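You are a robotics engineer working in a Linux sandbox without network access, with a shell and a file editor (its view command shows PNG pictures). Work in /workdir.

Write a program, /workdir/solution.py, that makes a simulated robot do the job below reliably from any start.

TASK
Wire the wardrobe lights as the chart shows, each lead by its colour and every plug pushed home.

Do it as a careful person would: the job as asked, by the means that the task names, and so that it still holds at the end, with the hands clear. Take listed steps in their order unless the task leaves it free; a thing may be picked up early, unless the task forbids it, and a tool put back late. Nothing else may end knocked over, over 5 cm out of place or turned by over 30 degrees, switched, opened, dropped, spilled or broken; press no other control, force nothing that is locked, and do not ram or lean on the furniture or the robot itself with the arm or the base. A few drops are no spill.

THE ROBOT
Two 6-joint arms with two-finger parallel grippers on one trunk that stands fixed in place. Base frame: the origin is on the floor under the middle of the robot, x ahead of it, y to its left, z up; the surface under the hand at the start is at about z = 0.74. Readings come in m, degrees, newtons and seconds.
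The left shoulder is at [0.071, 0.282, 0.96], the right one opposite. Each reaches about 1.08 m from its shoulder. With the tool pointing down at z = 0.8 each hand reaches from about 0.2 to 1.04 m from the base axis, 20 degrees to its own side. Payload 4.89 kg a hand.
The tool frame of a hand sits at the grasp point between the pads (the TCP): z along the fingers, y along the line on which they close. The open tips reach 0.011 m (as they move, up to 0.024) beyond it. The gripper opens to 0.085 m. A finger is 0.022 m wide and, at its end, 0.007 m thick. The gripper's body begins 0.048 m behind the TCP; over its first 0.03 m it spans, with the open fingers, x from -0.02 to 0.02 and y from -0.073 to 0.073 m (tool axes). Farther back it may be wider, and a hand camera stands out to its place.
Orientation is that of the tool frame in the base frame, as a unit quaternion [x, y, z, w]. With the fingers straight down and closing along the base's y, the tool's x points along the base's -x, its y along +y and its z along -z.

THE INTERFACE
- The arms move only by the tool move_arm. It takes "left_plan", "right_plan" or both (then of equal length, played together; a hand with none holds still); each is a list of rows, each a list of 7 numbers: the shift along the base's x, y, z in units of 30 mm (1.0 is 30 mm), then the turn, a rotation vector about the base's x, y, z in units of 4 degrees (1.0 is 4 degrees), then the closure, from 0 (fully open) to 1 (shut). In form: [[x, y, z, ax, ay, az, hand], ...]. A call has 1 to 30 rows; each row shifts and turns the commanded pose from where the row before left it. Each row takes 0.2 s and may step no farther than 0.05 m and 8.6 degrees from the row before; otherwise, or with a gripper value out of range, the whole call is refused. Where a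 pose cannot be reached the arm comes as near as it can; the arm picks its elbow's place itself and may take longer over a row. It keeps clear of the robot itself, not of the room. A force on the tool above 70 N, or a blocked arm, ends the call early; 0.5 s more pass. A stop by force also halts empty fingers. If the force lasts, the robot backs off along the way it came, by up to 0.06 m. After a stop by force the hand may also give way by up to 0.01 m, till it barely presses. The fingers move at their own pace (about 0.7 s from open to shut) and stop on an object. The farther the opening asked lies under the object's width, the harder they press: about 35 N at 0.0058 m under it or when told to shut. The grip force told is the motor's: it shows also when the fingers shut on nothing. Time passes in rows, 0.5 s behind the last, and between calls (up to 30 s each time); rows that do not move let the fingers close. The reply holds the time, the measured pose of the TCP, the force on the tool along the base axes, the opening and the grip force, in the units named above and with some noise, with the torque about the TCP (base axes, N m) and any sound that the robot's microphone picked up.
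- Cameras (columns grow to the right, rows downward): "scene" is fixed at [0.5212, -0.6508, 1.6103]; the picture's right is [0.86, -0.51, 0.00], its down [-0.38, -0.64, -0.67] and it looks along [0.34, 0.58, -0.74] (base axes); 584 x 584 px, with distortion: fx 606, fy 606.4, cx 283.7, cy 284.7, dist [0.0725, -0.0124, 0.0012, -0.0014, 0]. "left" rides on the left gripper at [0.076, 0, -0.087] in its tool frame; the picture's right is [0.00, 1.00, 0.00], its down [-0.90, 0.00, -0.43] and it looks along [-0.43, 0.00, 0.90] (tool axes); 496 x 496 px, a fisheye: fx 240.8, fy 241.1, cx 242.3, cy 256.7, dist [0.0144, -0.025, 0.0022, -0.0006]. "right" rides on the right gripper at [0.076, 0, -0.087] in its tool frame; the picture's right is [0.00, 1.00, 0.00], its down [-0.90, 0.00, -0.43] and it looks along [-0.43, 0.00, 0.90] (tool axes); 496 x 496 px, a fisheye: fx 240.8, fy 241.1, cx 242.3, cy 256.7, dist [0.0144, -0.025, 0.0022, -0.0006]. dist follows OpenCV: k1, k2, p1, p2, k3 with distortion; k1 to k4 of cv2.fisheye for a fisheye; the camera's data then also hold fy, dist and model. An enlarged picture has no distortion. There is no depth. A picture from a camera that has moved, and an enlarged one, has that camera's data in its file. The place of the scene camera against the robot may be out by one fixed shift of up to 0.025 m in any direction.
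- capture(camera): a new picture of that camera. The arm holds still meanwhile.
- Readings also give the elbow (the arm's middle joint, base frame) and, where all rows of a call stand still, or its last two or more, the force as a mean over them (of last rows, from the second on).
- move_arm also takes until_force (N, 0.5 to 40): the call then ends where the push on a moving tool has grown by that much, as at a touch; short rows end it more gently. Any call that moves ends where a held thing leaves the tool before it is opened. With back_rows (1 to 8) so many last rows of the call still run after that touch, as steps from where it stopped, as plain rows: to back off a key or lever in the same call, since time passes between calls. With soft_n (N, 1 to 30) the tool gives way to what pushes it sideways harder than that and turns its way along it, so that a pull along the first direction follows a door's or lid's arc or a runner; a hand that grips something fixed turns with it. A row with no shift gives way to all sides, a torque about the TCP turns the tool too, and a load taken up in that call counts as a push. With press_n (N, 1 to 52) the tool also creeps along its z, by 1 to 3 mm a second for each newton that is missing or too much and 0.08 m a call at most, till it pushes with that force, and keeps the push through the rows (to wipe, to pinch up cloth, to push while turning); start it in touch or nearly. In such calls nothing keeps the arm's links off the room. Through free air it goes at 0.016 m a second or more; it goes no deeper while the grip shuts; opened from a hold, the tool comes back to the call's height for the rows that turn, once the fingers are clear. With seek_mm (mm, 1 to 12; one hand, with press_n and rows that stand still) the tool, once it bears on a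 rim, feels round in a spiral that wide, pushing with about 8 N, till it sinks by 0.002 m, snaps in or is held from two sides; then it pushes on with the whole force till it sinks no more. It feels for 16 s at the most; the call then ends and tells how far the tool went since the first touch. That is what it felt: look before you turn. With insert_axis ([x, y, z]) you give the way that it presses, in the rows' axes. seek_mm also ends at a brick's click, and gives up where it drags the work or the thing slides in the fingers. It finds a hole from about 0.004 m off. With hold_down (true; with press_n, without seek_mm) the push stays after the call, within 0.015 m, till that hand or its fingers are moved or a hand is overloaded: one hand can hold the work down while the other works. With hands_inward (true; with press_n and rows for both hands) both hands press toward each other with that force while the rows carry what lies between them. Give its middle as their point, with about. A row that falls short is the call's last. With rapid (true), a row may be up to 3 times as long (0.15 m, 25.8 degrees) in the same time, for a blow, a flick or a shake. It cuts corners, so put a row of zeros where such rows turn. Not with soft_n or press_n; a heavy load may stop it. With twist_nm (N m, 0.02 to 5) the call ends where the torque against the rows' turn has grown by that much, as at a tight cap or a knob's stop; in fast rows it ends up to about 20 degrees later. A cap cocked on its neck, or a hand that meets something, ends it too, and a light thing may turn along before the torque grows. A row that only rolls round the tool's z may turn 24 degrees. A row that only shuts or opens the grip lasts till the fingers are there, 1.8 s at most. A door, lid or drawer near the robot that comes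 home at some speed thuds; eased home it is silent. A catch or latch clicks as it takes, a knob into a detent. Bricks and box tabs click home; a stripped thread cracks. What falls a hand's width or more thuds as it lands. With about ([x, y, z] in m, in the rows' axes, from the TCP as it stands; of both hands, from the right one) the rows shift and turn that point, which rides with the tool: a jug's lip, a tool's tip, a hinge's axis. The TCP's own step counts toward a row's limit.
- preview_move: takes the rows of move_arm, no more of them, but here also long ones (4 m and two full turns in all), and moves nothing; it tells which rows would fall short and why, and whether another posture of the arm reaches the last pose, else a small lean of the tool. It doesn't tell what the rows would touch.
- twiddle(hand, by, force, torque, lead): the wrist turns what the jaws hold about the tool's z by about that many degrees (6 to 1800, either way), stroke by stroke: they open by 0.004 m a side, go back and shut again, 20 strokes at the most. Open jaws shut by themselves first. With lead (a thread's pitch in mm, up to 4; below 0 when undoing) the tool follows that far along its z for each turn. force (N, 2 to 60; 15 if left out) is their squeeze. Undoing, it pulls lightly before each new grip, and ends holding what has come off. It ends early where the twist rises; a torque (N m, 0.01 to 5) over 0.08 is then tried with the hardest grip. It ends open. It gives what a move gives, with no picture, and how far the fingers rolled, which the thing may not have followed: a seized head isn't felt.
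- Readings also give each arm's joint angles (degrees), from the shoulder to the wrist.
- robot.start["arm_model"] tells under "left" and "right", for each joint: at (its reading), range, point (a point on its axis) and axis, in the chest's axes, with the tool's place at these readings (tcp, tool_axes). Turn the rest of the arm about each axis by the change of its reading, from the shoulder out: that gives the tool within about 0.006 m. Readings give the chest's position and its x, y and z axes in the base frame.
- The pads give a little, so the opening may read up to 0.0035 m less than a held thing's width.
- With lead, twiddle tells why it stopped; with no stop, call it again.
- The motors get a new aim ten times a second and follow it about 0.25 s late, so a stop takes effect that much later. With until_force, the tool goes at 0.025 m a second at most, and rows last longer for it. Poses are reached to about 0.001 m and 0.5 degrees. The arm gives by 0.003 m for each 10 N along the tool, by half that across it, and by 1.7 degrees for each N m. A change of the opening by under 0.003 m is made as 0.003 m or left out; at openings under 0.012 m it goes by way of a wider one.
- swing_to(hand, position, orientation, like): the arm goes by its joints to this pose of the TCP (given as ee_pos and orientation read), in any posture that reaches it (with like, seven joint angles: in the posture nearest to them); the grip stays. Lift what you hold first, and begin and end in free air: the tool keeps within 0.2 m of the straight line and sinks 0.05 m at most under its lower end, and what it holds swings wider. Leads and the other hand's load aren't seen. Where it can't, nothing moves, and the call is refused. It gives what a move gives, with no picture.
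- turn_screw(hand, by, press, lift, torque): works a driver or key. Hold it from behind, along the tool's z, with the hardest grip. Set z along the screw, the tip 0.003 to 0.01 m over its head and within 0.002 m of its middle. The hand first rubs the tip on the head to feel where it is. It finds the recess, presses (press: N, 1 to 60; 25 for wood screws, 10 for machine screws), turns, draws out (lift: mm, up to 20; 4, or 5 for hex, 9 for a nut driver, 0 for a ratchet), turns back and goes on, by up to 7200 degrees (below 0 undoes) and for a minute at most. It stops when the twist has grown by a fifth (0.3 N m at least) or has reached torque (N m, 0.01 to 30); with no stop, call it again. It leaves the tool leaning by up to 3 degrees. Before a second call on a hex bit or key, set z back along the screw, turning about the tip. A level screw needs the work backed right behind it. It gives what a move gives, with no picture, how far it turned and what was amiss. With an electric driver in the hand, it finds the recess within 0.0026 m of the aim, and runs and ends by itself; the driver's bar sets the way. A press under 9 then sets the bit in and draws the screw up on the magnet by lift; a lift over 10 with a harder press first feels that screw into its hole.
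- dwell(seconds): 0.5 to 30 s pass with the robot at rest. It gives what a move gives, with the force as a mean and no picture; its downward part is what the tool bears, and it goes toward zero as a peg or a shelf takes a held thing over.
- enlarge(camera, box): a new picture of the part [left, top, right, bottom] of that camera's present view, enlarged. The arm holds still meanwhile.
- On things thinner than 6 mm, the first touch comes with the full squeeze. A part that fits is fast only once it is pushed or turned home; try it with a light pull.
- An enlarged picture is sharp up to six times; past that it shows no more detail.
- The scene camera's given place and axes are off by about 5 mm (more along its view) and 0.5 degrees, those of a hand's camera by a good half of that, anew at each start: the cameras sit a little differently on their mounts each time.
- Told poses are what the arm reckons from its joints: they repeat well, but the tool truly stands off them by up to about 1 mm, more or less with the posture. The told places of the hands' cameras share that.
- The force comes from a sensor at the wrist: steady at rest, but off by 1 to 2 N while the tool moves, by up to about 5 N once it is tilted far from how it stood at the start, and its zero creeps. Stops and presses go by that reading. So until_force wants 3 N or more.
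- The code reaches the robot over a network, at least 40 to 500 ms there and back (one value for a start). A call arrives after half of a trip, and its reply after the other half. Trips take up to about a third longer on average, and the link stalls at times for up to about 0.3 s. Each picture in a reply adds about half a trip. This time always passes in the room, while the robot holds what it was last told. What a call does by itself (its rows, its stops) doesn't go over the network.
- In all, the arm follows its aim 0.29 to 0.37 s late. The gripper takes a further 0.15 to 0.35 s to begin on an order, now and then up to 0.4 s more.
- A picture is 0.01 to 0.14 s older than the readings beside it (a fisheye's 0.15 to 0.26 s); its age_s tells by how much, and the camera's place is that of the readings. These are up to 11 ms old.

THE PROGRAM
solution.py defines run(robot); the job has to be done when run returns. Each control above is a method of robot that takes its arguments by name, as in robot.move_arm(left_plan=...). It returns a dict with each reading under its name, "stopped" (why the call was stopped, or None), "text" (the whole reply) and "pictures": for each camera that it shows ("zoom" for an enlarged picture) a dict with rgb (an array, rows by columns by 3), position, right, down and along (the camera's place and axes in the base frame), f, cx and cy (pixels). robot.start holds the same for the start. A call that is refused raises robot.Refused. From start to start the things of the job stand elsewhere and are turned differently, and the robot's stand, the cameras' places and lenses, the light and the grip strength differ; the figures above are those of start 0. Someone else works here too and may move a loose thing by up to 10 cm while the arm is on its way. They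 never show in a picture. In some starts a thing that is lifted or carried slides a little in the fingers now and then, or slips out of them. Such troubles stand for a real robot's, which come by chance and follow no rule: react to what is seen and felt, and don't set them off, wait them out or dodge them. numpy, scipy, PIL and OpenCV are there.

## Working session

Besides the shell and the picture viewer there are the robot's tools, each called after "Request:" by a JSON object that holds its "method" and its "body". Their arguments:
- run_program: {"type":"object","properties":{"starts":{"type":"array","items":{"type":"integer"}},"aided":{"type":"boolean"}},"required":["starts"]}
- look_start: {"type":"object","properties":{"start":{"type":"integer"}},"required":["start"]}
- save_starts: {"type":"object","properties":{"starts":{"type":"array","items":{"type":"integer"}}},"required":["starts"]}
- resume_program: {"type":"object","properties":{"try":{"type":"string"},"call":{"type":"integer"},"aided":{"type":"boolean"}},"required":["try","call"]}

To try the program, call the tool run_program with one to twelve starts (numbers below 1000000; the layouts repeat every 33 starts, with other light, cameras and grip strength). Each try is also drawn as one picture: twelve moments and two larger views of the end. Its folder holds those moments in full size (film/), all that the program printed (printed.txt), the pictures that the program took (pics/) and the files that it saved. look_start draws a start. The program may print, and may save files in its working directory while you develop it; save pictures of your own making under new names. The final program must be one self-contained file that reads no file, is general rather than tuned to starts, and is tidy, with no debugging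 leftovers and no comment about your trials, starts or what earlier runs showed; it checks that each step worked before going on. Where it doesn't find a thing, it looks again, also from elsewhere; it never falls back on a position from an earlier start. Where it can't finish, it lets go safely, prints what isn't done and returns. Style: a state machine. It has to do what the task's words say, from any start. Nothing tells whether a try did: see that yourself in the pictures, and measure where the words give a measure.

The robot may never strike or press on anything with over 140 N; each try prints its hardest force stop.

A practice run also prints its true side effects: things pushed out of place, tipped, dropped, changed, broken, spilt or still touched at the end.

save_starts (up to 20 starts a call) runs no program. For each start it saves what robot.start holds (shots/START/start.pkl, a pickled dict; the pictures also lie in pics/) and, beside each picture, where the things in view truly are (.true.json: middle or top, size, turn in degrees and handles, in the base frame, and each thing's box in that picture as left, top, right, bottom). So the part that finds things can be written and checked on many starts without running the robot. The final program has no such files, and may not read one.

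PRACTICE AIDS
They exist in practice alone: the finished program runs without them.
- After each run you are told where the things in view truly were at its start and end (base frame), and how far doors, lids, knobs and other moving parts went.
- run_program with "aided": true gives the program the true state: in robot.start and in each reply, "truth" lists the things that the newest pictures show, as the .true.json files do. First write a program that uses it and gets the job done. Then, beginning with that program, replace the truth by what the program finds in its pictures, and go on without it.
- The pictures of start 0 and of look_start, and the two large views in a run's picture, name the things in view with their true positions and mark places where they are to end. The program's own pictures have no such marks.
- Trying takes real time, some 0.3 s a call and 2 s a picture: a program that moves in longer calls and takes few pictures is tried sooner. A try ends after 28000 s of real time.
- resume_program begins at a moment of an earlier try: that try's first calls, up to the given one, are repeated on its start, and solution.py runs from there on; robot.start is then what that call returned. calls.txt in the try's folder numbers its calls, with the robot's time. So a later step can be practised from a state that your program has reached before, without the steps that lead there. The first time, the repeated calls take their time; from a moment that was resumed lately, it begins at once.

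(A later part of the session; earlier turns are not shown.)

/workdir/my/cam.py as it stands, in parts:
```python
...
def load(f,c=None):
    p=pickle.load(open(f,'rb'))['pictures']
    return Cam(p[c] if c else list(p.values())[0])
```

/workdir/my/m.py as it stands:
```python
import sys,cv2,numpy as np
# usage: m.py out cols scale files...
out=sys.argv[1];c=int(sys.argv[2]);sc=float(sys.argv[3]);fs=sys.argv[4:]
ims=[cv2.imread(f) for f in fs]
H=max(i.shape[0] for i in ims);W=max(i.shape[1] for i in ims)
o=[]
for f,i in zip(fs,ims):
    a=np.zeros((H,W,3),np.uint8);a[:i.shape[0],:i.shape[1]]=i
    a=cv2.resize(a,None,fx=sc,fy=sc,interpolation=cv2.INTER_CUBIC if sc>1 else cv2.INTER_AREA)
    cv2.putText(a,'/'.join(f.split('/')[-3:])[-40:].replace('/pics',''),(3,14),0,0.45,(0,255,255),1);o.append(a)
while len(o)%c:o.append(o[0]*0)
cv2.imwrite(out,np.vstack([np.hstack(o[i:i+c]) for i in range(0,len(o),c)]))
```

View /workdir/my/v.png

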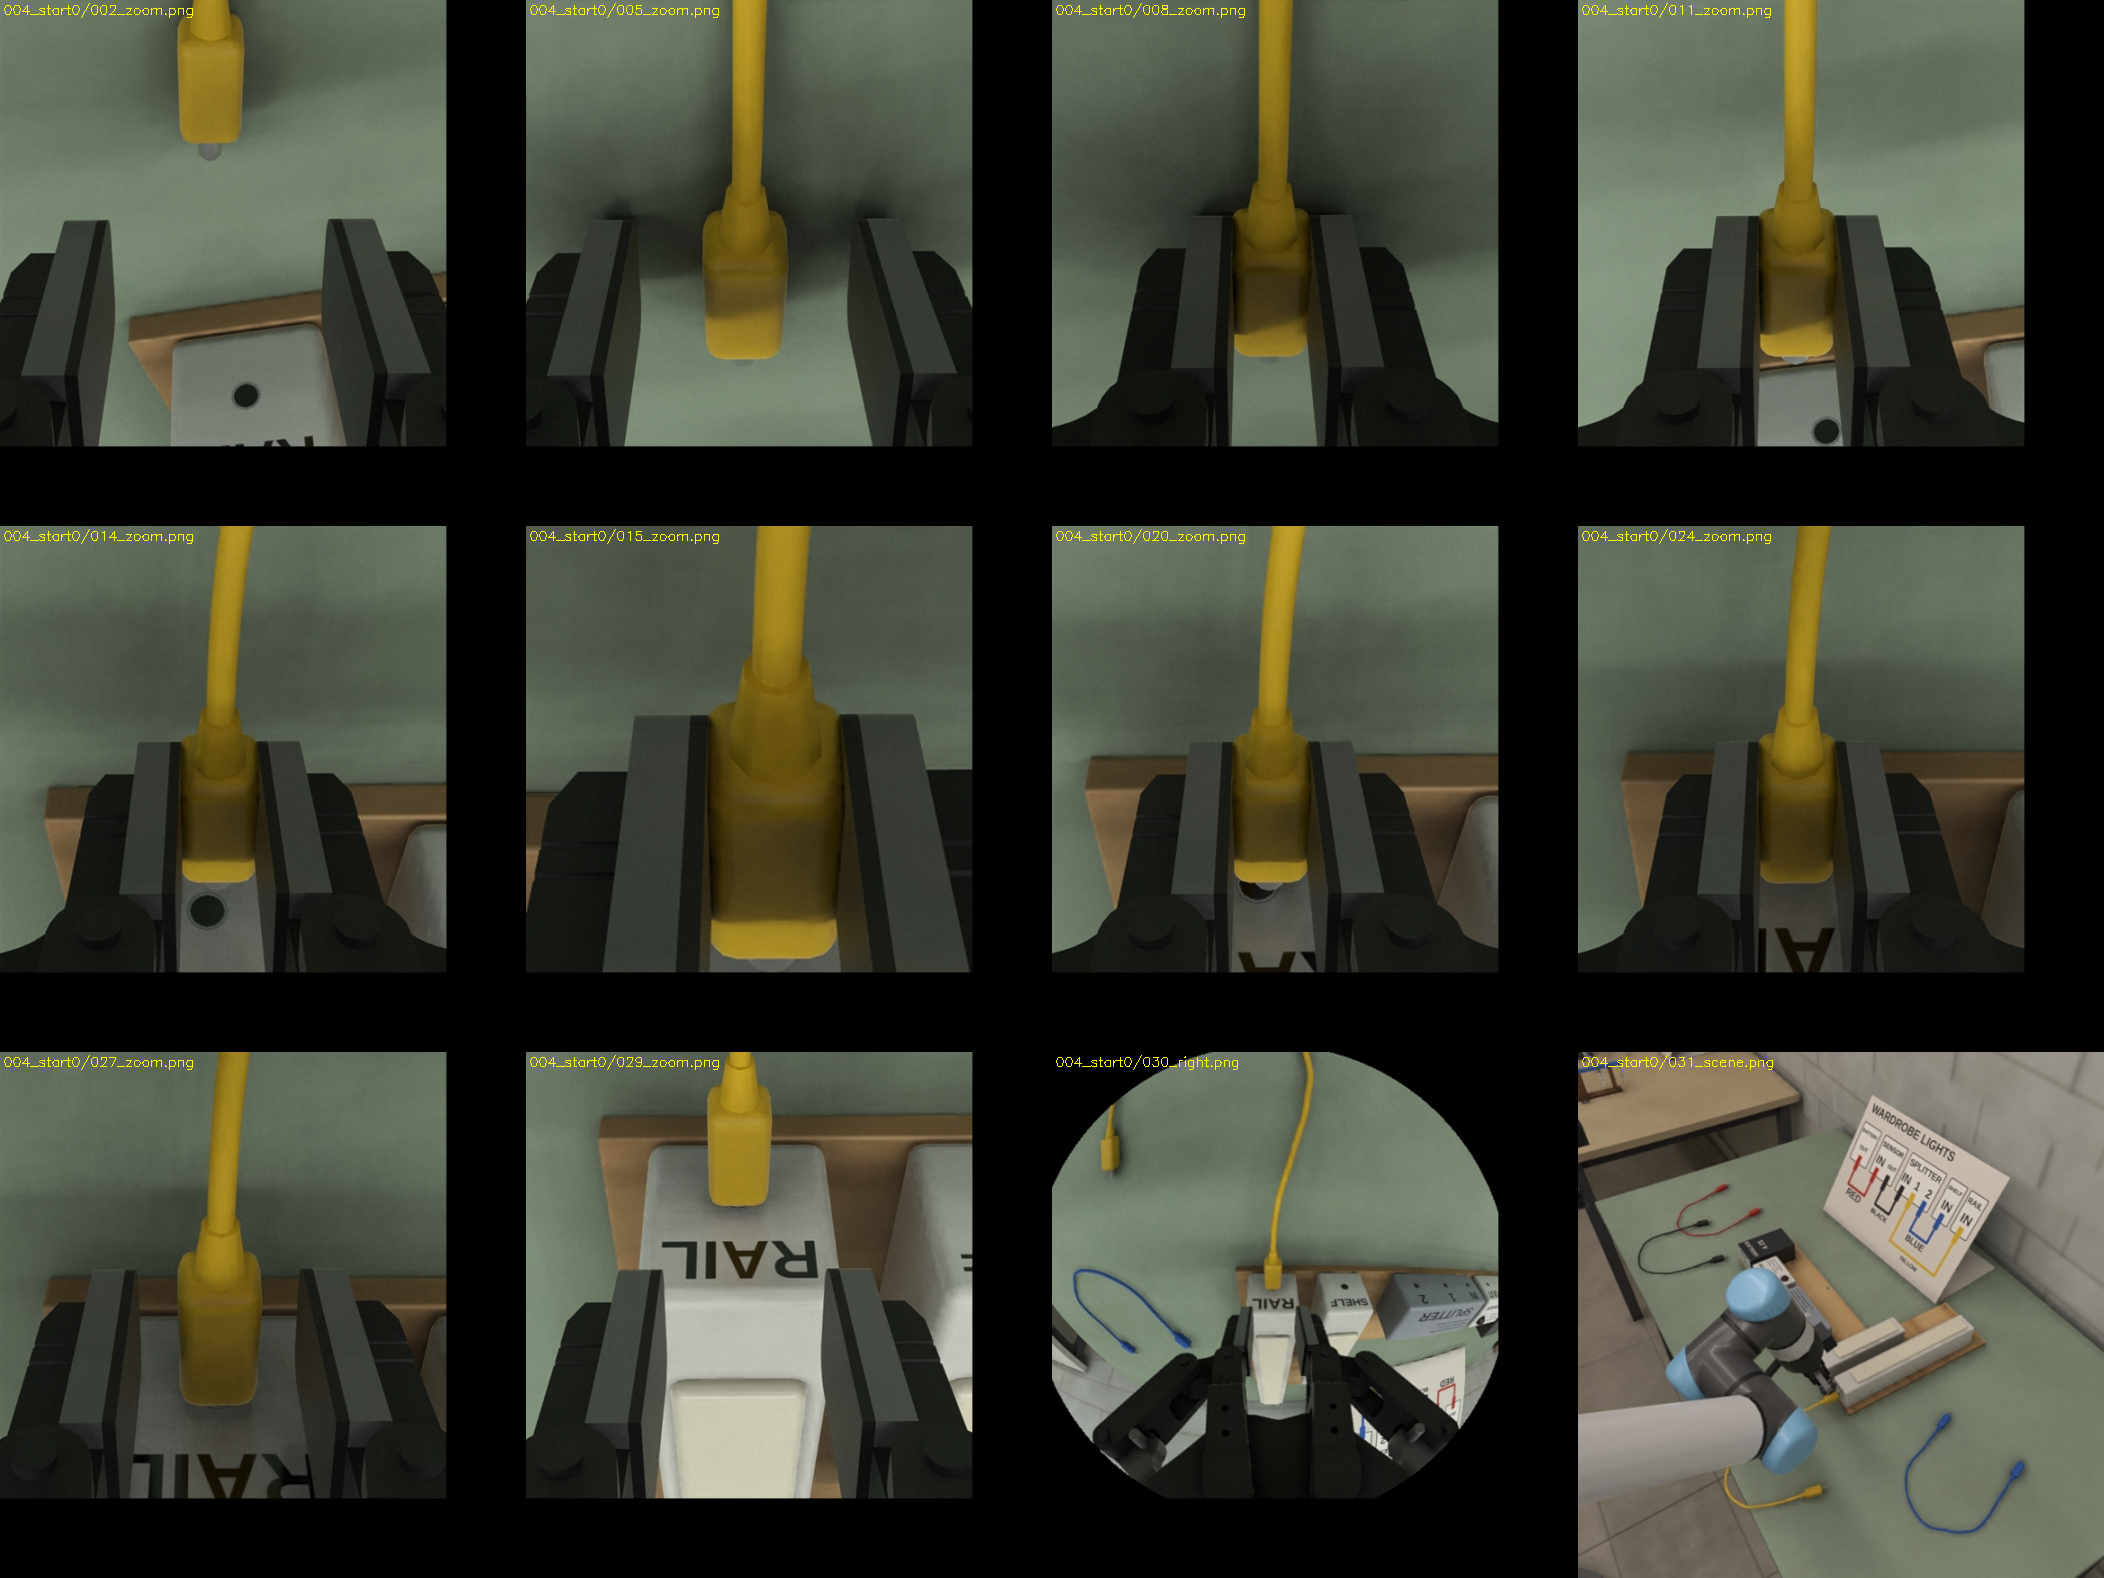

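```bash
cd /workdir; cat runs/004_start0/calls.txt | head -20; cat > my/lib0.py <<'E'
import numpy as np, cv2, pickle
from scipy.spatial.transform import Rotation as Rot
DOWN=np.diag([-1.,1,-1])
def ori(yaw=0,pitch=0):
    return Rot.from_euler('z',yaw,degrees=True).as_matrix()@Rot.from_euler('y',-pitch,degrees=True).as_matrix()@DOWN
class R:
    def __init__(s,robot):
        s.r=robot; s.last=robot.start; s.grip={'left':0,'right':0}; s.n=0
        if 'left_ee_pos' not in s.last: s.last=robot.dwell(seconds=0.5)
        s.cmd={h:s.pose(h) for h in s.grip}
    def pose(s,h):
        return np.array(s.last[h+'_ee_pos']),Rot.from_quat(s.last[h+'_orientation']).as_matrix()
    def move(s,h,p=None,Rm=None,grip=None,step=0.04,hold=0,**kw):
        p0,R0=s.cmd[h]
        if p is None:p=p0
        if Rm is None:Rm=R0
        if grip is not None:s.grip[h]=grip
        d=np.array(p)-p0; rv=Rot.from_matrix(Rm@R0.T).as_rotvec(degrees=True)
        n=max(1,int(np.ceil(max(np.linalg.norm(d)/step,np.linalg.norm(rv)/8))))
        rows=[list(d/n/0.03)+list(rv/n/4)+[s.grip[h]]]*n+[[0]*6+[s.grip[h]]]*hold
        s.last=s.r.move_arm(**{h+'_plan':[[float(x) for x in r] for r in rows]},**kw)
        s.cmd[h]=s.pose(h) if s.last['stopped'] else (np.array(p,float),Rm)
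        return s.last
    def save(s,name,rep):
        pickle.dump(rep,open(name+'.pkl','wb'))
    def cap(s,c,name):
        r=s.r.capture(camera=c); s.save(name,r); return r['pictures'][c]
    def zoom(s,c,box,name):
        r=s.r.enlarge(camera=c,box=box); s.save(name,r); s.z=r; return r['pictures']['zoom']
def show(t,x,h='right'):
    q=Rot.from_quat(x[h+'_orientation']).as_matrix()@DOWN
    print(t,x['clock'],x[h+'_ee_pos'],Rot.from_matrix(q).as_euler('ZYX',degrees=True).round(1),'F',x.get(h+'_mean force') or x[h+'_wrist_force'],'T',x[h+'_ft_torque'],'w',x[h+'_grip_width'],x[h+'_finger_force'],[l[:60] for l in x['text'].split('\n') if not l.startswith(('left_','right_','chest','clock','right joints','left joints'))])
def tr(x,n='yellow plug'):
    print('   ',[(t['centre'],t['yaw'],t['tilt']) for t in x['truth'] if t['name']==n])
E
cat my/lib0.py > solution.py; cat >> solution.py <<'E'
def run(robot):
    r=R(robot);h='right';r.grip[h]=1
    Ri=ori(0,20)
    P=np.array([0.7725,-0.165,0.7894])
    show('pre',r.move(h,P,Ri,hold=2))
    r.zoom(h,[186,240,310,364],'p0');tr(r.z)
    for dy,dz in [(0,0),(0,-0.001),(0,0.001),(0.001,0),(-0.001,0),(0,-0.002),(0,0.002)]:
        o=np.array([0,dy,dz]);print('offset',o)
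        r.move(h,P+o,Ri,hold=1)
        for dx in (0.003,0.005,0.007):
            x=r.move(h,P+o+[dx,0,0],Ri,hold=3);show(f' {dx}',x)
        r.move(h,P+o,Ri,hold=1)
    r.move(h,P,Ri,hold=1)
    for dx in np.arange(0.004,0.024,0.001):
        x=r.move(h,P+[dx,0,0],Ri,hold=3);show(f' {dx:.3f}',x)
        if x['right_mean force'][0]<-35:break
    r.zoom(h,[186,240,310,364],'p1');tr(r.z)
    show('open',r.move(h,grip=0.7))
    r.zoom(h,[186,240,310,364],'p2');tr(r.z)
    show('up',r.move(h,r.cmd[h][0]+[-0.01,0,0.05],Ri,step=0.02,hold=2))
    r.zoom(h,[186,180,310,304],'p3');tr(r.z)
    show('up',r.move(h,r.cmd[h][0]+[0.05,0,0.0],ori(0,0),step=0.02,hold=2))
    r.zoom(h,[186,140,310,264],'p4');tr(r.z)
E
```

```text
1 2.8 s move_arm
2 3.0 s enlarge
3 5.7 s move_arm
4 5.9 s enlarge
5 7.7 s move_arm
6 9.2 s move_arm
7 9.4 s enlarge
8 11.6 s move_arm
9 11.8 s enlarge
10 12.2 s capture
11 14.4 s move_arm
12 14.6 s enlarge
13 14.9 s enlarge
14 15.3 s capture
15 18.0 s move_arm
16 19.2 s dwell
17 19.4 s enlarge
18 19.7 s capture
19 30.8 s move_arm
20 31.0 s enlarge
```

Request:
{"method": "resume_program", "body": {"try": "004_start0", "call": 12, "aided": true}}

```text
start 0: the program ran to its end; ended at 113 s after 65 calls; force stops 0; side effects: none; picture: runs/005_start0/film.png
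truly, at the start (base frame, m): red lead middle [0.796, 0.483, 0.743]; red plug middle [0.888, 0.577, 0.746], turned -78.0 degrees; red plug middle [0.919, 0.437, 0.746], turned -78.0 degrees; black lead middle [0.668, 0.406, 0.743]; black plug middle [0.787, 0.463, 0.747], turned -98.0 degrees; black plug middle [0.768, 0.32, 0.746], turned -98.0 degrees; yellow lead middle [0.592, -0.195, 0.741]; yellow plug middle [0.717, -0.152, 0.746], turned -104.0 degrees; yellow plug middle [0.682, -0.292, 0.746], turned -104.0 degrees; blue lead middle [0.871, -0.404, 0.743]; blue plug middle [0.951, -0.3, 0.746], turned -71.0 degrees; blue plug middle [0.999, -0.436, 0.746], turned -71.0 degrees
truly, at the end (base frame, m): red lead middle [0.796, 0.483, 0.743]; red plug middle [0.888, 0.577, 0.746], turned -78.0 degrees; red plug middle [0.919, 0.437, 0.746], turned -78.0 degrees; black lead middle [0.668, 0.406, 0.743]; black plug middle [0.787, 0.463, 0.747], turned -98.0 degrees; black plug middle [0.768, 0.32, 0.746], turned -98.0 degrees; yellow lead middle [0.638, -0.197, 0.749]; yellow plug middle [0.796, -0.165, 0.77], turned -90.0 degrees; yellow plug middle [0.682, -0.292, 0.746], turned -103.0 degrees; blue lead middle [0.871, -0.404, 0.743]; blue plug middle [0.951, -0.3, 0.746], turned -71.0 degrees; blue plug middle [0.999, -0.436, 0.746], turned -71.0 degrees
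02] w 0.0131 34.5 []
 0.009 81.9 [0.7792, -0.1652, 0.7901] [ -0.2 -19.6   0.3] F [-8.93, -2.98, 2.1] T [0.05, 0.1, -0.03] w 0.0131 34.9 []
 0.010 83.6 [0.7795, -0.1653, 0.7902] [ -0.  -19.5   0.2] F [-10.66, -2.48, 2.3] T [0.08, 0.15, -0.01] w 0.0131 34.6 []
 0.011 85.3 [0.7799, -0.1648, 0.7899] [ -0.1 -19.5   0.1] F [-12.13, -4.09, 2.66] T [0.01, 0.19, -0.09] w 0.0131 34.5 []
 0.012 87.0 [0.7803, -0.1649, 0.79] [ -0.  -19.2   0.1] F [-14.37, -3.62, 3.07] T [0.05, 0.24, -0.03] w 0.0131 35.0 []
 0.013 88.7 [0.7804, -0.1649, 0.79] [ -0.  -19.2   0.1] F [-15.48, -3.65, 3.17] T [0.05, 0.25, -0.03] w 0.0128 34.6 []
 0.014 90.4 [0.7814, -0.1649, 0.7902] [ -0.1 -19.    0. ] F [-18.37, -4.42, 3.36] T [0.03, 0.3, -0.07] w 0.0128 35.1 []
 0.015 92.1 [0.7816, -0.1649, 0.7901] [ -0.1 -19.1   0. ] F [-20.52, -4.99, 5.18] T [0.01, 0.28, -0.08] w 0.0128 34.4 []
 0.016 93.8 [0.7834, -0.1652, 0.7902] [ -0.  -19.1   0.1] F [-17.61, -3.71, 2.73] T [0.06, 0.28, -0.05] w 0.0128 35.5 []
 0.017 95.5 [0.785, -0.165, 0.7901] [ -0.1 -19.2   0.1] F [-17.62, -4.59, 4.04] T [0.03, 0.19, -0.07] w 0.0128 34.4 ['heard: snap']
 0.018 97.2 [0.7851, -0.1651, 0.7902] [ -0.  -19.    0.2] F [-18.87, -3.02, 2.96] T [0.08, 0.31, -0.01] w 0.0128 34.3 []
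 0.019 98.9 [0.7858, -0.1651, 0.7903] [ -0.  -19.1   0.1] F [-21.84, -3.88, 4.76] T [0.03, 0.2, -0.08] w 0.0128 34.1 []
 0.020 100.6 [0.7858, -0.1651, 0.7903] [ -0.  -19.1   0.1] F [-23.94, -4.0, 3.39] T [0.03, 0.2, -0.08] w 0.0128 34.4 []
 0.021 102.3 [0.786, -0.1651, 0.7903] [  0.  -18.8   0. ] F [-27.75, -5.17, 4.12] T [0.04, 0.3, -0.07] w 0.0128 35.3 []
 0.022 104.0 [0.7861, -0.1651, 0.7903] [ -0.  -18.8   0.1] F [-29.66, -4.42, 4.51] T [0.05, 0.35, -0.08] w 0.0128 34.5 []
 0.023 105.9 [0.7863, -0.165, 0.7902] [  0.  -18.5   0. ] F [-31.21, -6.02, 4.83] T [-0.01, 0.39, -0.09] w 0.0128 34.1 []
    [([0.796, -0.165, 0.77], -90.0, 90), ([0.682, -0.292, 0.746], -103.0, 90)]
open 108.5 [0.7863, -0.1651, 0.7901] [  0.  -18.5   0. ] F [-0.33, -0.68, 0.56] T [0.11, -0.01, 0.03] w 0.0259 0.1 []
    [([0.796, -0.165, 0.77], -90.0, 90), ([0.682, -0.292, 0.746], -103.0, 90)]
up 110.8 [0.786, -0.1646, 0.8402] [ -0.2 -19.9   0.3] F [-0.31, -0.83, 0.39] T [0.13, -0.01, 0.04] w 0.0259 0.1 []
    [([0.796, -0.165, 0.77], -90.0, 90), ([0.682, -0.292, 0.746], -103.0, 90)]
up 113.0 [0.8359, -0.1643, 0.8394] [-0.2  0.   0.3] F [-0.21, -0.05, -0.28] T [0.03, -0.04, 0.02] w 0.0259 0.0 []
    [([0.796, -0.165, 0.77], -90.0, 90), ([0.682, -0.292, 0.746], -103.0, 90)]
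```

```bash
cd /workdir; D=$(ls -d runs/* | tail -1); cat $D/printed.txt; python3 my/m.py my/v.png 5 0.8 $D/pics/*zoom.png
```

```text
pre 16.2 [0.7729, -0.1647, 0.7897] [ -0.1 -19.9   0.4] F [-0.24, -1.04, 0.44] T [0.16, -0.06, 0.05] w 0.0128 35.1 []
    [([0.783, -0.165, 0.77], -90.0, 90), ([0.682, -0.292, 0.746], -102.0, 90)]
offset [0 0 0]
 0.003 19.6 [0.7759, -0.1645, 0.7897] [ -0.1 -19.9   0.4] F [-0.46, -1.02, 0.54] T [0.13, -0.02, 0.05] w 0.0128 34.6 []
 0.005 21.3 [0.777, -0.1643, 0.7894] [  0.1 -19.8   0.3] F [-2.85, -0.78, 0.61] T [0.09, 0.03, 0.06] w 0.0128 34.5 []
 0.007 23.0 [0.7777, -0.1643, 0.7894] [ -0.  -19.6   0.2] F [-7.08, -1.16, 1.24] T [0.11, 0.12, 0.02] w 0.0128 34.6 []
offset [ 0.     0.    -0.001]
 0.003 27.3 [0.7758, -0.1647, 0.7884] [ -0.  -19.9   0.2] F [-0.38, -0.48, 0.44] T [0.08, -0.05, 0.02] w 0.0131 34.8 []
 0.005 29.0 [0.777, -0.1645, 0.7886] [ -0.  -19.7   0.2] F [-3.27, -1.36, 0.87] T [0.11, 0.09, 0.02] w 0.0131 35.1 []
 0.007 30.7 [0.7775, -0.1649, 0.789] [  0.1 -19.5   0.3] F [-8.62, -1.15, 2.33] T [0.11, 0.1, 0.04] w 0.0131 34.6 []
offset [0.    0.    0.001]
 0.003 35.0 [0.7757, -0.1648, 0.7907] [ -0.1 -19.9   0.4] F [-0.22, -1.04, 0.3] T [0.16, -0.03, 0.06] w 0.0131 34.8 []
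 0.005 36.7 [0.7771, -0.1644, 0.7906] [ -0.  -19.8   0.2] F [-2.75, -1.55, 0.75] T [0.12, 0.07, 0.01] w 0.0131 35.1 []
 0.007 38.4 [0.7777, -0.1644, 0.7902] [ -0.  -19.6   0.2] F [-6.54, -1.52, 1.17] T [0.13, 0.1, 0.04] w 0.0131 34.5 []
offset [0.    0.001 0.   ]
 0.003 42.7 [0.7761, -0.1638, 0.7895] [ -0.  -19.9   0.2] F [-0.4, -1.04, 0.44] T [0.14, 0.03, 0.05] w 0.0131 34.6 []
 0.005 44.4 [0.7766, -0.1636, 0.7895] [ -0.  -19.8   0.2] F [-3.09, -1.52, 0.72] T [0.1, 0.0, 0.02] w 0.0131 34.9 []
 0.007 46.1 [0.7772, -0.164, 0.7895] [  0.1 -19.5   0.3] F [-8.43, -1.39, 1.6] T [0.11, 0.12, 0.02] w 0.0131 34.8 []
offset [ 0.    -0.001  0.   ]
 0.003 50.4 [0.776, -0.1655, 0.7893] [  0.1 -19.9   0.3] F [-0.11, -0.64, 0.48] T [0.08, 0.0, 0.02] w 0.0131 34.6 []
 0.005 52.1 [0.7768, -0.1654, 0.7893] [  0.1 -19.8   0.3] F [-2.44, -0.62, 0.55] T [0.12, 0.08, 0.05] w 0.0131 34.1 []
 0.007 53.8 [0.778, -0.1655, 0.7894] [ -0.  -19.6   0.2] F [-5.63, -1.13, 0.73] T [0.14, 0.14, 0.04] w 0.0131 34.6 []
offset [ 0.     0.    -0.002]
 0.003 58.0 [0.7759, -0.1644, 0.7872] [ -0.1 -19.9   0.4] F [-0.02, -1.01, 0.46] T [0.1, 0.01, 0.04] w 0.0131 34.8 []
 0.005 59.7 [0.7762, -0.1644, 0.7873] [ -0.  -19.6   0.2] F [-5.96, -1.26, 1.81] T [0.08, 0.13, 0.03] w 0.0131 34.5 []
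 0.007 61.5 [0.7763, -0.1644, 0.7875] [ -0.  -19.3   0.2] F [-11.38, -2.3, 2.56] T [0.1, 0.2, 0.0] w 0.0131 34.9 []
offset [0.    0.    0.002]
 0.003 65.7 [0.7759, -0.1649, 0.7915] [ -0.1 -19.9   0.4] F [-0.06, -0.91, 0.16] T [0.09, 0.01, 0.02] w 0.0131 35.3 []
 0.005 67.4 [0.777, -0.1644, 0.7914] [ -0.  -19.8   0.2] F [-2.78, -1.35, 0.26] T [0.13, 0.08, 0.03] w 0.0131 34.1 []
 0.007 69.1 [0.7774, -0.1646, 0.7912] [  0.1 -19.5   0.3] F [-6.43, -1.29, -0.09] T [0.08, 0.15, 0.02] w 0.0131 34.6 []
 0.004 73.4 [0.7761, -0.1647, 0.7897] [ -0.1 -19.8   0.4] F [-0.91, -0.87, 0.2] T [0.11, 0.03, 0.04] w 0.0131 34.8 []
 0.005 75.1 [0.777, -0.1646, 0.7897] [ -0.1 -19.8   0.4] F [-2.9, -1.21, 0.52] T [0.08, 0.03, 0.02] w 0.0131 34.9 []
 0.006 76.8 [0.7776, -0.1646, 0.7899] [ -0.1 -19.7   0.4] F [-5.45, -0.8, 0.96] T [0.09, 0.05, 0.03] w 0.0131 34.5 []
 0.007 78.5 [0.7776, -0.1646, 0.7899] [ -0.1 -19.6   0.4] F [-7.7, -1.06, 1.53] T [0.05, 0.11, 0.02] w 0.0131 34.9 []
 0.008 80.2 [0.7783, -0.1647, 0.7898] [  0.1 -19.5   0.3] F [-8.79, -0.92, 1.61] T [0.07, 0.1, 0.02] w 0.0131 34.5 []
 0.009 81.9 [0.7792, -0.1652, 0.7901] [ -0.2 -19.6   0.3] F [-8.93, -2.98, 2.1] T [0.05, 0.1, -0.03] w 0.0131 34.9 []
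 0.010 83.6 [0.7795, -0.1653, 0.7902] [ -0.  -19.5   0.2] F [-10.66, -2.48, 2.3] T [0.08, 0.15, -0.01] w 0.0131 34.6 []
 0.011 85.3 [0.7799, -0.1648, 0.7899] [ -0.1 -19.5   0.1] F [-12.13, -4.09, 2.66] T [0.01, 0.19, -0.09] w 0.0131 34.5 []
 0.012 87.0 [0.7803, -0.1649, 0.79] [ -0.  -19.2   0.1] F [-14.37, -3.62, 3.07] T [0.05, 0.24, -0.03] w 0.0131 35.0 []
 0.013 88.7 [0.7804, -0.1649, 0.79] [ -0.  -19.2   0.1] F [-15.48, -3.65, 3.17] T [0.05, 0.25, -0.03] w 0.0128 34.6 []
 0.014 90.4 [0.7814, -0.1649, 0.7902] [ -0.1 -19.    0. ] F [-18.37, -4.42, 3.36] T [0.03, 0.3, -0.07] w 0.0128 35.1 []
 0.015 92.1 [0.7816, -0.1649, 0.7901] [ -0.1 -19.1   0. ] F [-20.52, -4.99, 5.18] T [0.01, 0.28, -0.08] w 0.0128 34.4 []
 0.016 93.8 [0.7834, -0.1652, 0.7902] [ -0.  -19.1   0.1] F [-17.61, -3.71, 2.73] T [0.06, 0.28, -0.05] w 0.0128 35.5 []
 0.017 95.5 [0.785, -0.165, 0.7901] [ -0.1 -19.2   0.1] F [-17.62, -4.59, 4.04] T [0.03, 0.19, -0.07] w 0.0128 34.4 ['heard: snap']
 0.018 97.2 [0.7851, -0.1651, 0.7902] [ -0.  -19.    0.2] F [-18.87, -3.02, 2.96] T [0.08, 0.31, -0.01] w 0.0128 34.3 []
 0.019 98.9 [0.7858, -0.1651, 0.7903] [ -0.  -19.1   0.1] F [-21.84, -3.88, 4.76] T [0.03, 0.2, -0.08] w 0.0128 34.1 []
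 0.020 100.6 [0.7858, -0.1651, 0.7903] [ -0.  -19.1   0.1] F [-23.94, -4.0, 3.39] T [0.03, 0.2, -0.08] w 0.0128 34.4 []
 0.021 102.3 [0.786, -0.1651, 0.7903] [  0.  -18.8   0. ] F [-27.75, -5.17, 4.12] T [0.04, 0.3, -0.07] w 0.0128 35.3 []
 0.022 104.0 [0.7861, -0.1651, 0.7903] [ -0.  -18.8   0.1] F [-29.66, -4.42, 4.51] T [0.05, 0.35, -0.08] w 0.0128 34.5 []
 0.023 105.9 [0.7863, -0.165, 0.7902] [  0.  -18.5   0. ] F [-31.21, -6.02, 4.83] T [-0.01, 0.39, -0.09] w 0.0128 34.1 []
    [([0.796, -0.165, 0.77], -90.0, 90), ([0.682, -0.292, 0.746], -103.0, 90)]
open 108.5 [0.7863, -0.1651, 0.7901] [  0.  -18.5   0. ] F [-0.33, -0.68, 0.56] T [0.11, -0.01, 0.03] w 0.0259 0.1 []
    [([0.796, -0.165, 0.77], -90.0, 90), ([0.682, -0.292, 0.746], -103.0, 90)]
up 110.8 [0.786, -0.1646, 0.8402] [ -0.2 -19.9   0.3] F [-0.31, -0.83, 0.39] T [0.13, -0.01, 0.04] w 0.0259 0.1 []
    [([0.796, -0.165, 0.77], -90.0, 90), ([0.682, -0.292, 0.746], -103.0, 90)]
up 113.0 [0.8359, -0.1643, 0.8394] [-0.2  0.   0.3] F [-0.21, -0.05, -0.28] T [0.03, -0.04, 0.02] w 0.0259 0.0 []
    [([0.796, -0.165, 0.77], -90.0, 90), ([0.682, -0.292, 0.746], -103.0, 90)]
```

View /workdir/my/v.png

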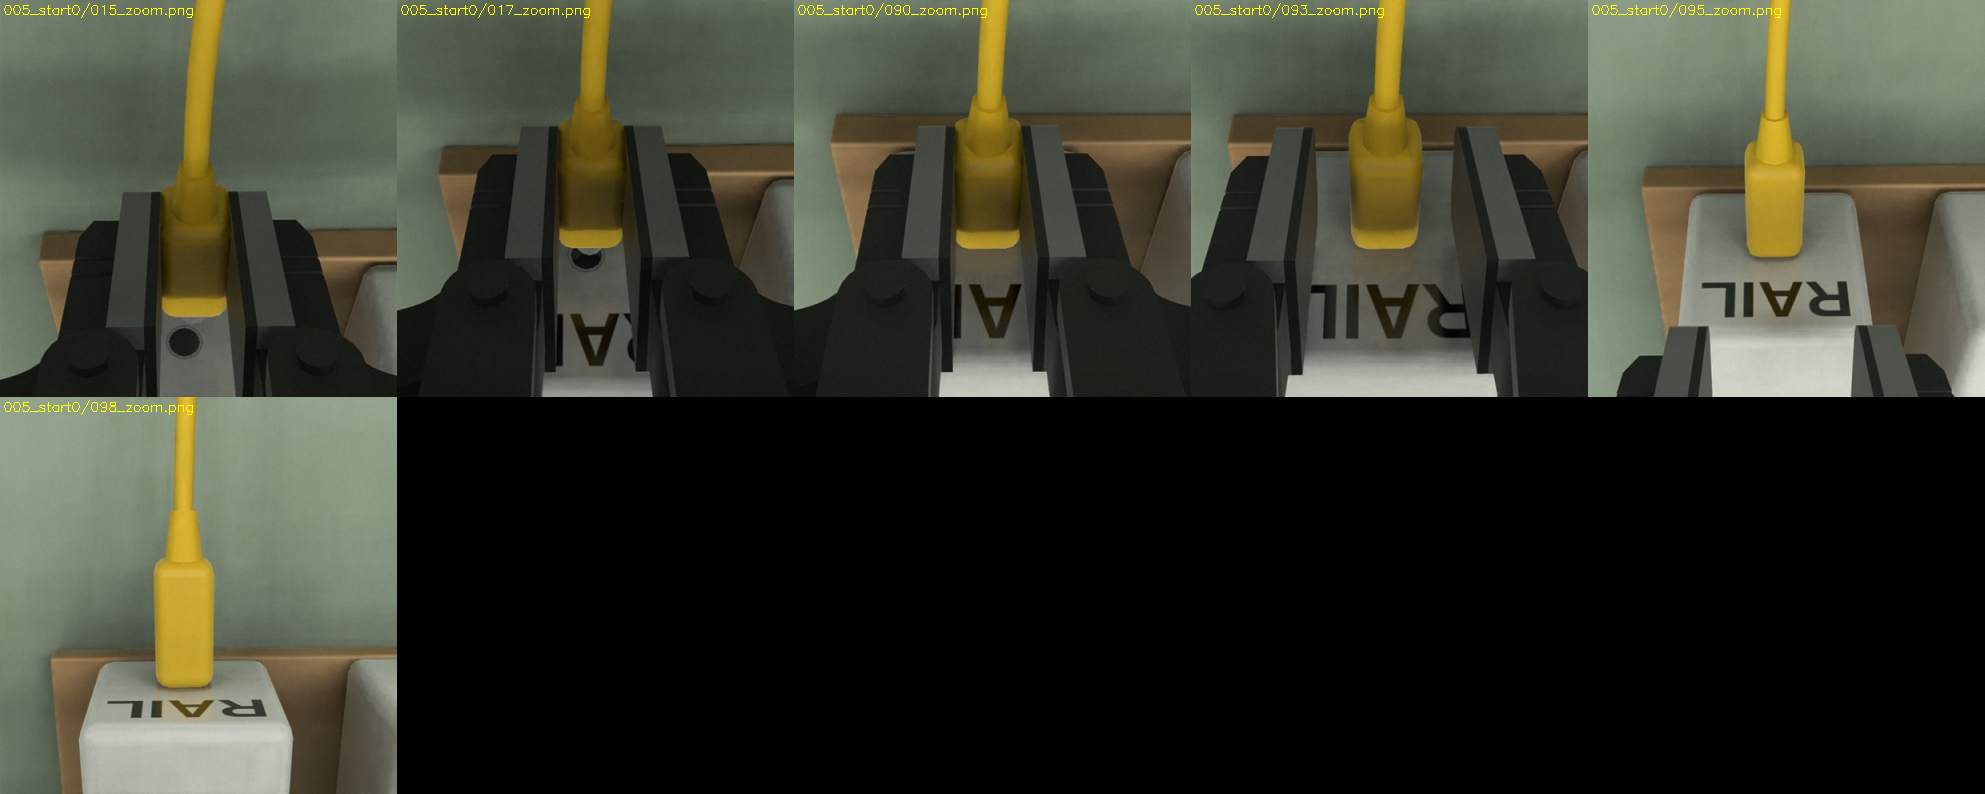

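```bash
cd /workdir; python3 - <<'E'
import pickle,numpy as np
from scipy.spatial.transform import Rotation as Rot
for s in range(33):
    d=pickle.load(open(f'shots/{s}/start.pkl','rb'))
    o=[]
    for h in ('left','right'):
        p=d['pictures'][h];R=Rot.from_quat(d[h+'_orientation']).as_matrix()
        o.append((((p['position']-d[h+'_ee_pos'])@R).round(4),(p['along']@R).round(3),p['f'],p['cx'],p['cy'],p['dist'][0],p['rgb'].shape[0]))
    if s%4==0 or o[0][2]!=240.8 or abs(o[0][0][0]-.076)>.002: print(s,*o[0],'|',*o[1],d['left_grip_width'],d['arm_model']['left']['point'][0])
E
cat my/lib0.py > solution.py; cat >> solution.py <<'E'
def proj(p,P):
    q=np.array([p['right'],p['down'],p['along']])@(np.array(P)-p['position']);return q[:2]/q[2]*p['f']+[p['cx'],p['cy']]
def run(robot):
    r=R(robot);h='right'
    sc=robot.start['pictures']['scene']
    r.move('left',[0.45,0.5,1.1])
    P=np.array([0.72,-0.12,0.95])
    v=P-sc['position'];v/=np.linalg.norm(v)
    z=np.array([0,0,-1.]);z-=v*(v@z);z/=np.linalg.norm(z)
    def shot(n):
        p,Rm=r.pose(h);c=proj(sc,p-Rm[:,2]*0.08)
        r.zoom('scene',[int(c[0]-130),int(c[1]-130),int(c[0]+130),int(c[1]+130)],n);r.save(n+'_pose',r.last)
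    Rs=np.column_stack([np.cross(v,z),v,z])
    # side view by the left hand camera
    r.move(h,[0.62,-0.05,0.92],ori(0,0),grip=0.65,hold=2)
    Rl=Rot.from_euler('z',-90,degrees=True).as_matrix()@ori(0,64.5)
    x=r.move('left',[0.62,0.32,1.03],Rl,hold=2);show('l',x,'left')
    for i,(yaw,g) in enumerate([(0,0.65),(90,0.65),(90,0.85),(90,0),(-90,0.65)]):
        x=r.move(h,None,ori(yaw,0),grip=g,hold=3);show('r',x)
        r.zoom('left',[150,140,340,330],f'g{i}');r.save(f'g{i}_pose',x)
    r.move(h,None,ori(0,0),grip=0)
    r.move('left',[0.55,0.4,1.1],ori(0,0))
    for i,(p,pt) in enumerate([([0.85,-0.12,1.0],10),([0.95,-0.12,1.05],15),([0.85,-0.3,0.95],15),([0.72,-0.12,0.85],25)]):
        r.move(h,p,ori(0,pt),hold=2);r.cap(h,f'r{i}');r.zoom(h,[110,60,380,330],f'rz{i}')
    r.move(h,[0.55,-0.4,1.1],ori(0,0))
    h='left'
    for i,(p,pt) in enumerate([([0.85,0.17,1.0],10),([0.85,0.35,0.95],15),([0.72,0.17,0.85],25),([0.85,0.12,0.95],45)]):
        r.move(h,p,ori(0,pt),hold=2);r.cap(h,f'l{i}');r.zoom(h,[110,60,380,330],f'lz{i}')
E
```

```text
0 [ 0.0759  0.0001 -0.0865] [-0.432  0.001  0.902] 240.8 242.3 256.7 0.0144 496 | [ 0.077   0.     -0.0865] [-0.43   0.001  0.903] 240.8 242.3 256.7 0.0144 496 0.0851 [0.06, 0.42, 0.0]
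4 [ 0.0762 -0.0005 -0.0869] [-0.429  0.     0.903] 240.8 242.3 256.7 0.0144 496 | [ 0.077   0.0006 -0.0867] [-0.43  -0.002  0.903] 240.8 242.3 256.7 0.0144 496 0.0853 [0.06, 0.42, 0.0]
8 [ 0.076   0.0008 -0.0867] [-0.429  0.     0.903] 240.8 242.3 256.7 0.0144 496 | [ 0.0767 -0.0011 -0.0866] [-0.429 -0.     0.903] 240.8 242.3 256.7 0.0144 496 0.0851 [0.06, 0.42, 0.0]
12 [ 0.0758  0.0008 -0.0869] [-0.429 -0.001  0.903] 240.8 242.3 256.7 0.0144 496 | [ 0.077  -0.0012 -0.0864] [-0.43  -0.     0.903] 240.8 242.3 256.7 0.0144 496 0.0853 [0.06, 0.42, 0.0]
16 [ 0.0765  0.0007 -0.0867] [-0.43   0.     0.903] 240.8 242.3 256.7 0.0144 496 | [ 0.0759 -0.0006 -0.0863] [-0.43   0.     0.903] 240.8 242.3 256.7 0.0144 496 0.0851 [0.06, 0.42, 0.0]
20 [ 0.0771  0.0003 -0.0867] [-0.43  -0.001  0.903] 240.8 242.3 256.7 0.0144 496 | [ 0.0752  0.0001 -0.086 ] [-0.429 -0.001  0.903] 240.8 242.3 256.7 0.0144 496 0.0852 [0.06, 0.42, 0.0]
24 [ 0.077  -0.0004 -0.0866] [-0.43  -0.001  0.903] 240.8 242.3 256.7 0.0144 496 | [ 0.0753  0.0003 -0.0868] [-0.43  -0.     0.903] 240.8 242.3 256.7 0.0144 496 0.0853 [0.06, 0.42, 0.0]
28 [ 0.0767  0.0007 -0.0867] [-0.43   0.     0.903] 240.8 242.3 256.7 0.0144 496 | [ 0.0757 -0.0004 -0.0864] [-0.431 -0.     0.902] 240.8 242.3 256.7 0.0144 496 0.085 [0.06, 0.42, 0.0]
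32 [ 0.0777  0.0006 -0.0867] [-0.431  0.003  0.902] 240.8 242.3 256.7 0.0144 496 | [ 0.075  -0.0004 -0.0862] [-0.432  0.003  0.902] 240.8 242.3 256.7 0.0144 496 0.0851 [0.06, 0.42, 0.0]
```

Request:
{"method": "run_program", "body": {"starts": [0]}}

```text
start 0: the program ran to its end; ended at 62 s after 40 calls; force stops 0; side effects: none; picture: runs/006_start0/film.png
truly, at the start (base frame, m): red lead middle [0.796, 0.483, 0.743]; red plug middle [0.888, 0.577, 0.746], turned -78.0 degrees; red plug middle [0.919, 0.437, 0.746], turned -78.0 degrees; black lead middle [0.668, 0.406, 0.743]; black plug middle [0.787, 0.463, 0.747], turned -98.0 degrees; black plug middle [0.768, 0.32, 0.746], turned -98.0 degrees; yellow lead middle [0.592, -0.195, 0.741]; yellow plug middle [0.717, -0.152, 0.746], turned -104.0 degrees; yellow plug middle [0.682, -0.292, 0.746], turned -104.0 degrees; blue lead middle [0.871, -0.404, 0.743]; blue plug middle [0.951, -0.3, 0.746], turned -71.0 degrees; blue plug middle [0.999, -0.436, 0.746], turned -71.0 degrees
truly, at the end (base frame, m): red lead middle [0.796, 0.483, 0.743]; red plug middle [0.888, 0.577, 0.746], turned -78.0 degrees; red plug middle [0.919, 0.437, 0.746], turned -78.0 degrees; black lead middle [0.668, 0.406, 0.743]; black plug middle [0.787, 0.463, 0.747], turned -98.0 degrees; black plug middle [0.768, 0.32, 0.746], turned -98.0 degrees; yellow lead middle [0.592, -0.195, 0.741]; yellow plug middle [0.717, -0.152, 0.746], turned -104.0 degrees; yellow plug middle [0.682, -0.292, 0.746], turned -104.0 degrees; blue lead middle [0.871, -0.404, 0.743]; blue plug middle [0.951, -0.3, 0.746], turned -71.0 degrees; blue plug middle [0.999, -0.436, 0.746], turned -71.0 degrees;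 wiring chart middle [1.194, 0.16, 0.873], turned -84.0 degrees
l 8.6 [0.6198, 0.3196, 1.0299] [-90.2 -64.5   0.3] F [-3.99, 0.71, 4.03] T [0.49, -0.22, 0.6] w 0.0851 0.0 []
r 10.3 [0.6197, -0.0501, 0.9201] [-0.1  0.   0.3] F [0.34, -0.42, 0.03] T [0.04, 0.03, 0.02] w 0.0295 0.1 []
r 14.6 [0.6198, -0.0499, 0.9202] [89.9 -0.2  0.1] F [0.14, -0.41, 0.35] T [0.09, 0.03, -0.01] w 0.0295 0.0 []
r 17.0 [0.6198, -0.0499, 0.9202] [89.8 -0.2  0.1] F [0.19, -0.48, 0.36] T [0.07, 0.02, -0.01] w 0.0128 0.0 []
r 19.8 [0.6198, -0.0499, 0.9202] [89.8 -0.2  0.1] F [0.2, -0.48, 0.38] T [0.07, 0.03, -0.01] w 0.0848 0.0 []
r 26.2 [0.6198, -0.0497, 0.9202] [-89.9  -0.2  -0. ] F [0.01, -0.21, -0.12] T [0.01, 0.0, -0.01] w 0.0295 0.2 []
```

```bash
cd /workdir; D=$(ls -d runs/* | tail -1); cat $D/printed.txt; python3 my/m.py my/v.png 4 1 $D/pics/*zoom.png
```

```text
l 8.6 [0.6198, 0.3196, 1.0299] [-90.2 -64.5   0.3] F [-3.99, 0.71, 4.03] T [0.49, -0.22, 0.6] w 0.0851 0.0 []
r 10.3 [0.6197, -0.0501, 0.9201] [-0.1  0.   0.3] F [0.34, -0.42, 0.03] T [0.04, 0.03, 0.02] w 0.0295 0.1 []
r 14.6 [0.6198, -0.0499, 0.9202] [89.9 -0.2  0.1] F [0.14, -0.41, 0.35] T [0.09, 0.03, -0.01] w 0.0295 0.0 []
r 17.0 [0.6198, -0.0499, 0.9202] [89.8 -0.2  0.1] F [0.19, -0.48, 0.36] T [0.07, 0.02, -0.01] w 0.0128 0.0 []
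r 19.8 [0.6198, -0.0499, 0.9202] [89.8 -0.2  0.1] F [0.2, -0.48, 0.38] T [0.07, 0.03, -0.01] w 0.0848 0.0 []
r 26.2 [0.6198, -0.0497, 0.9202] [-89.9  -0.2  -0. ] F [0.01, -0.21, -0.12] T [0.01, 0.0, -0.01] w 0.0295 0.2 []
```

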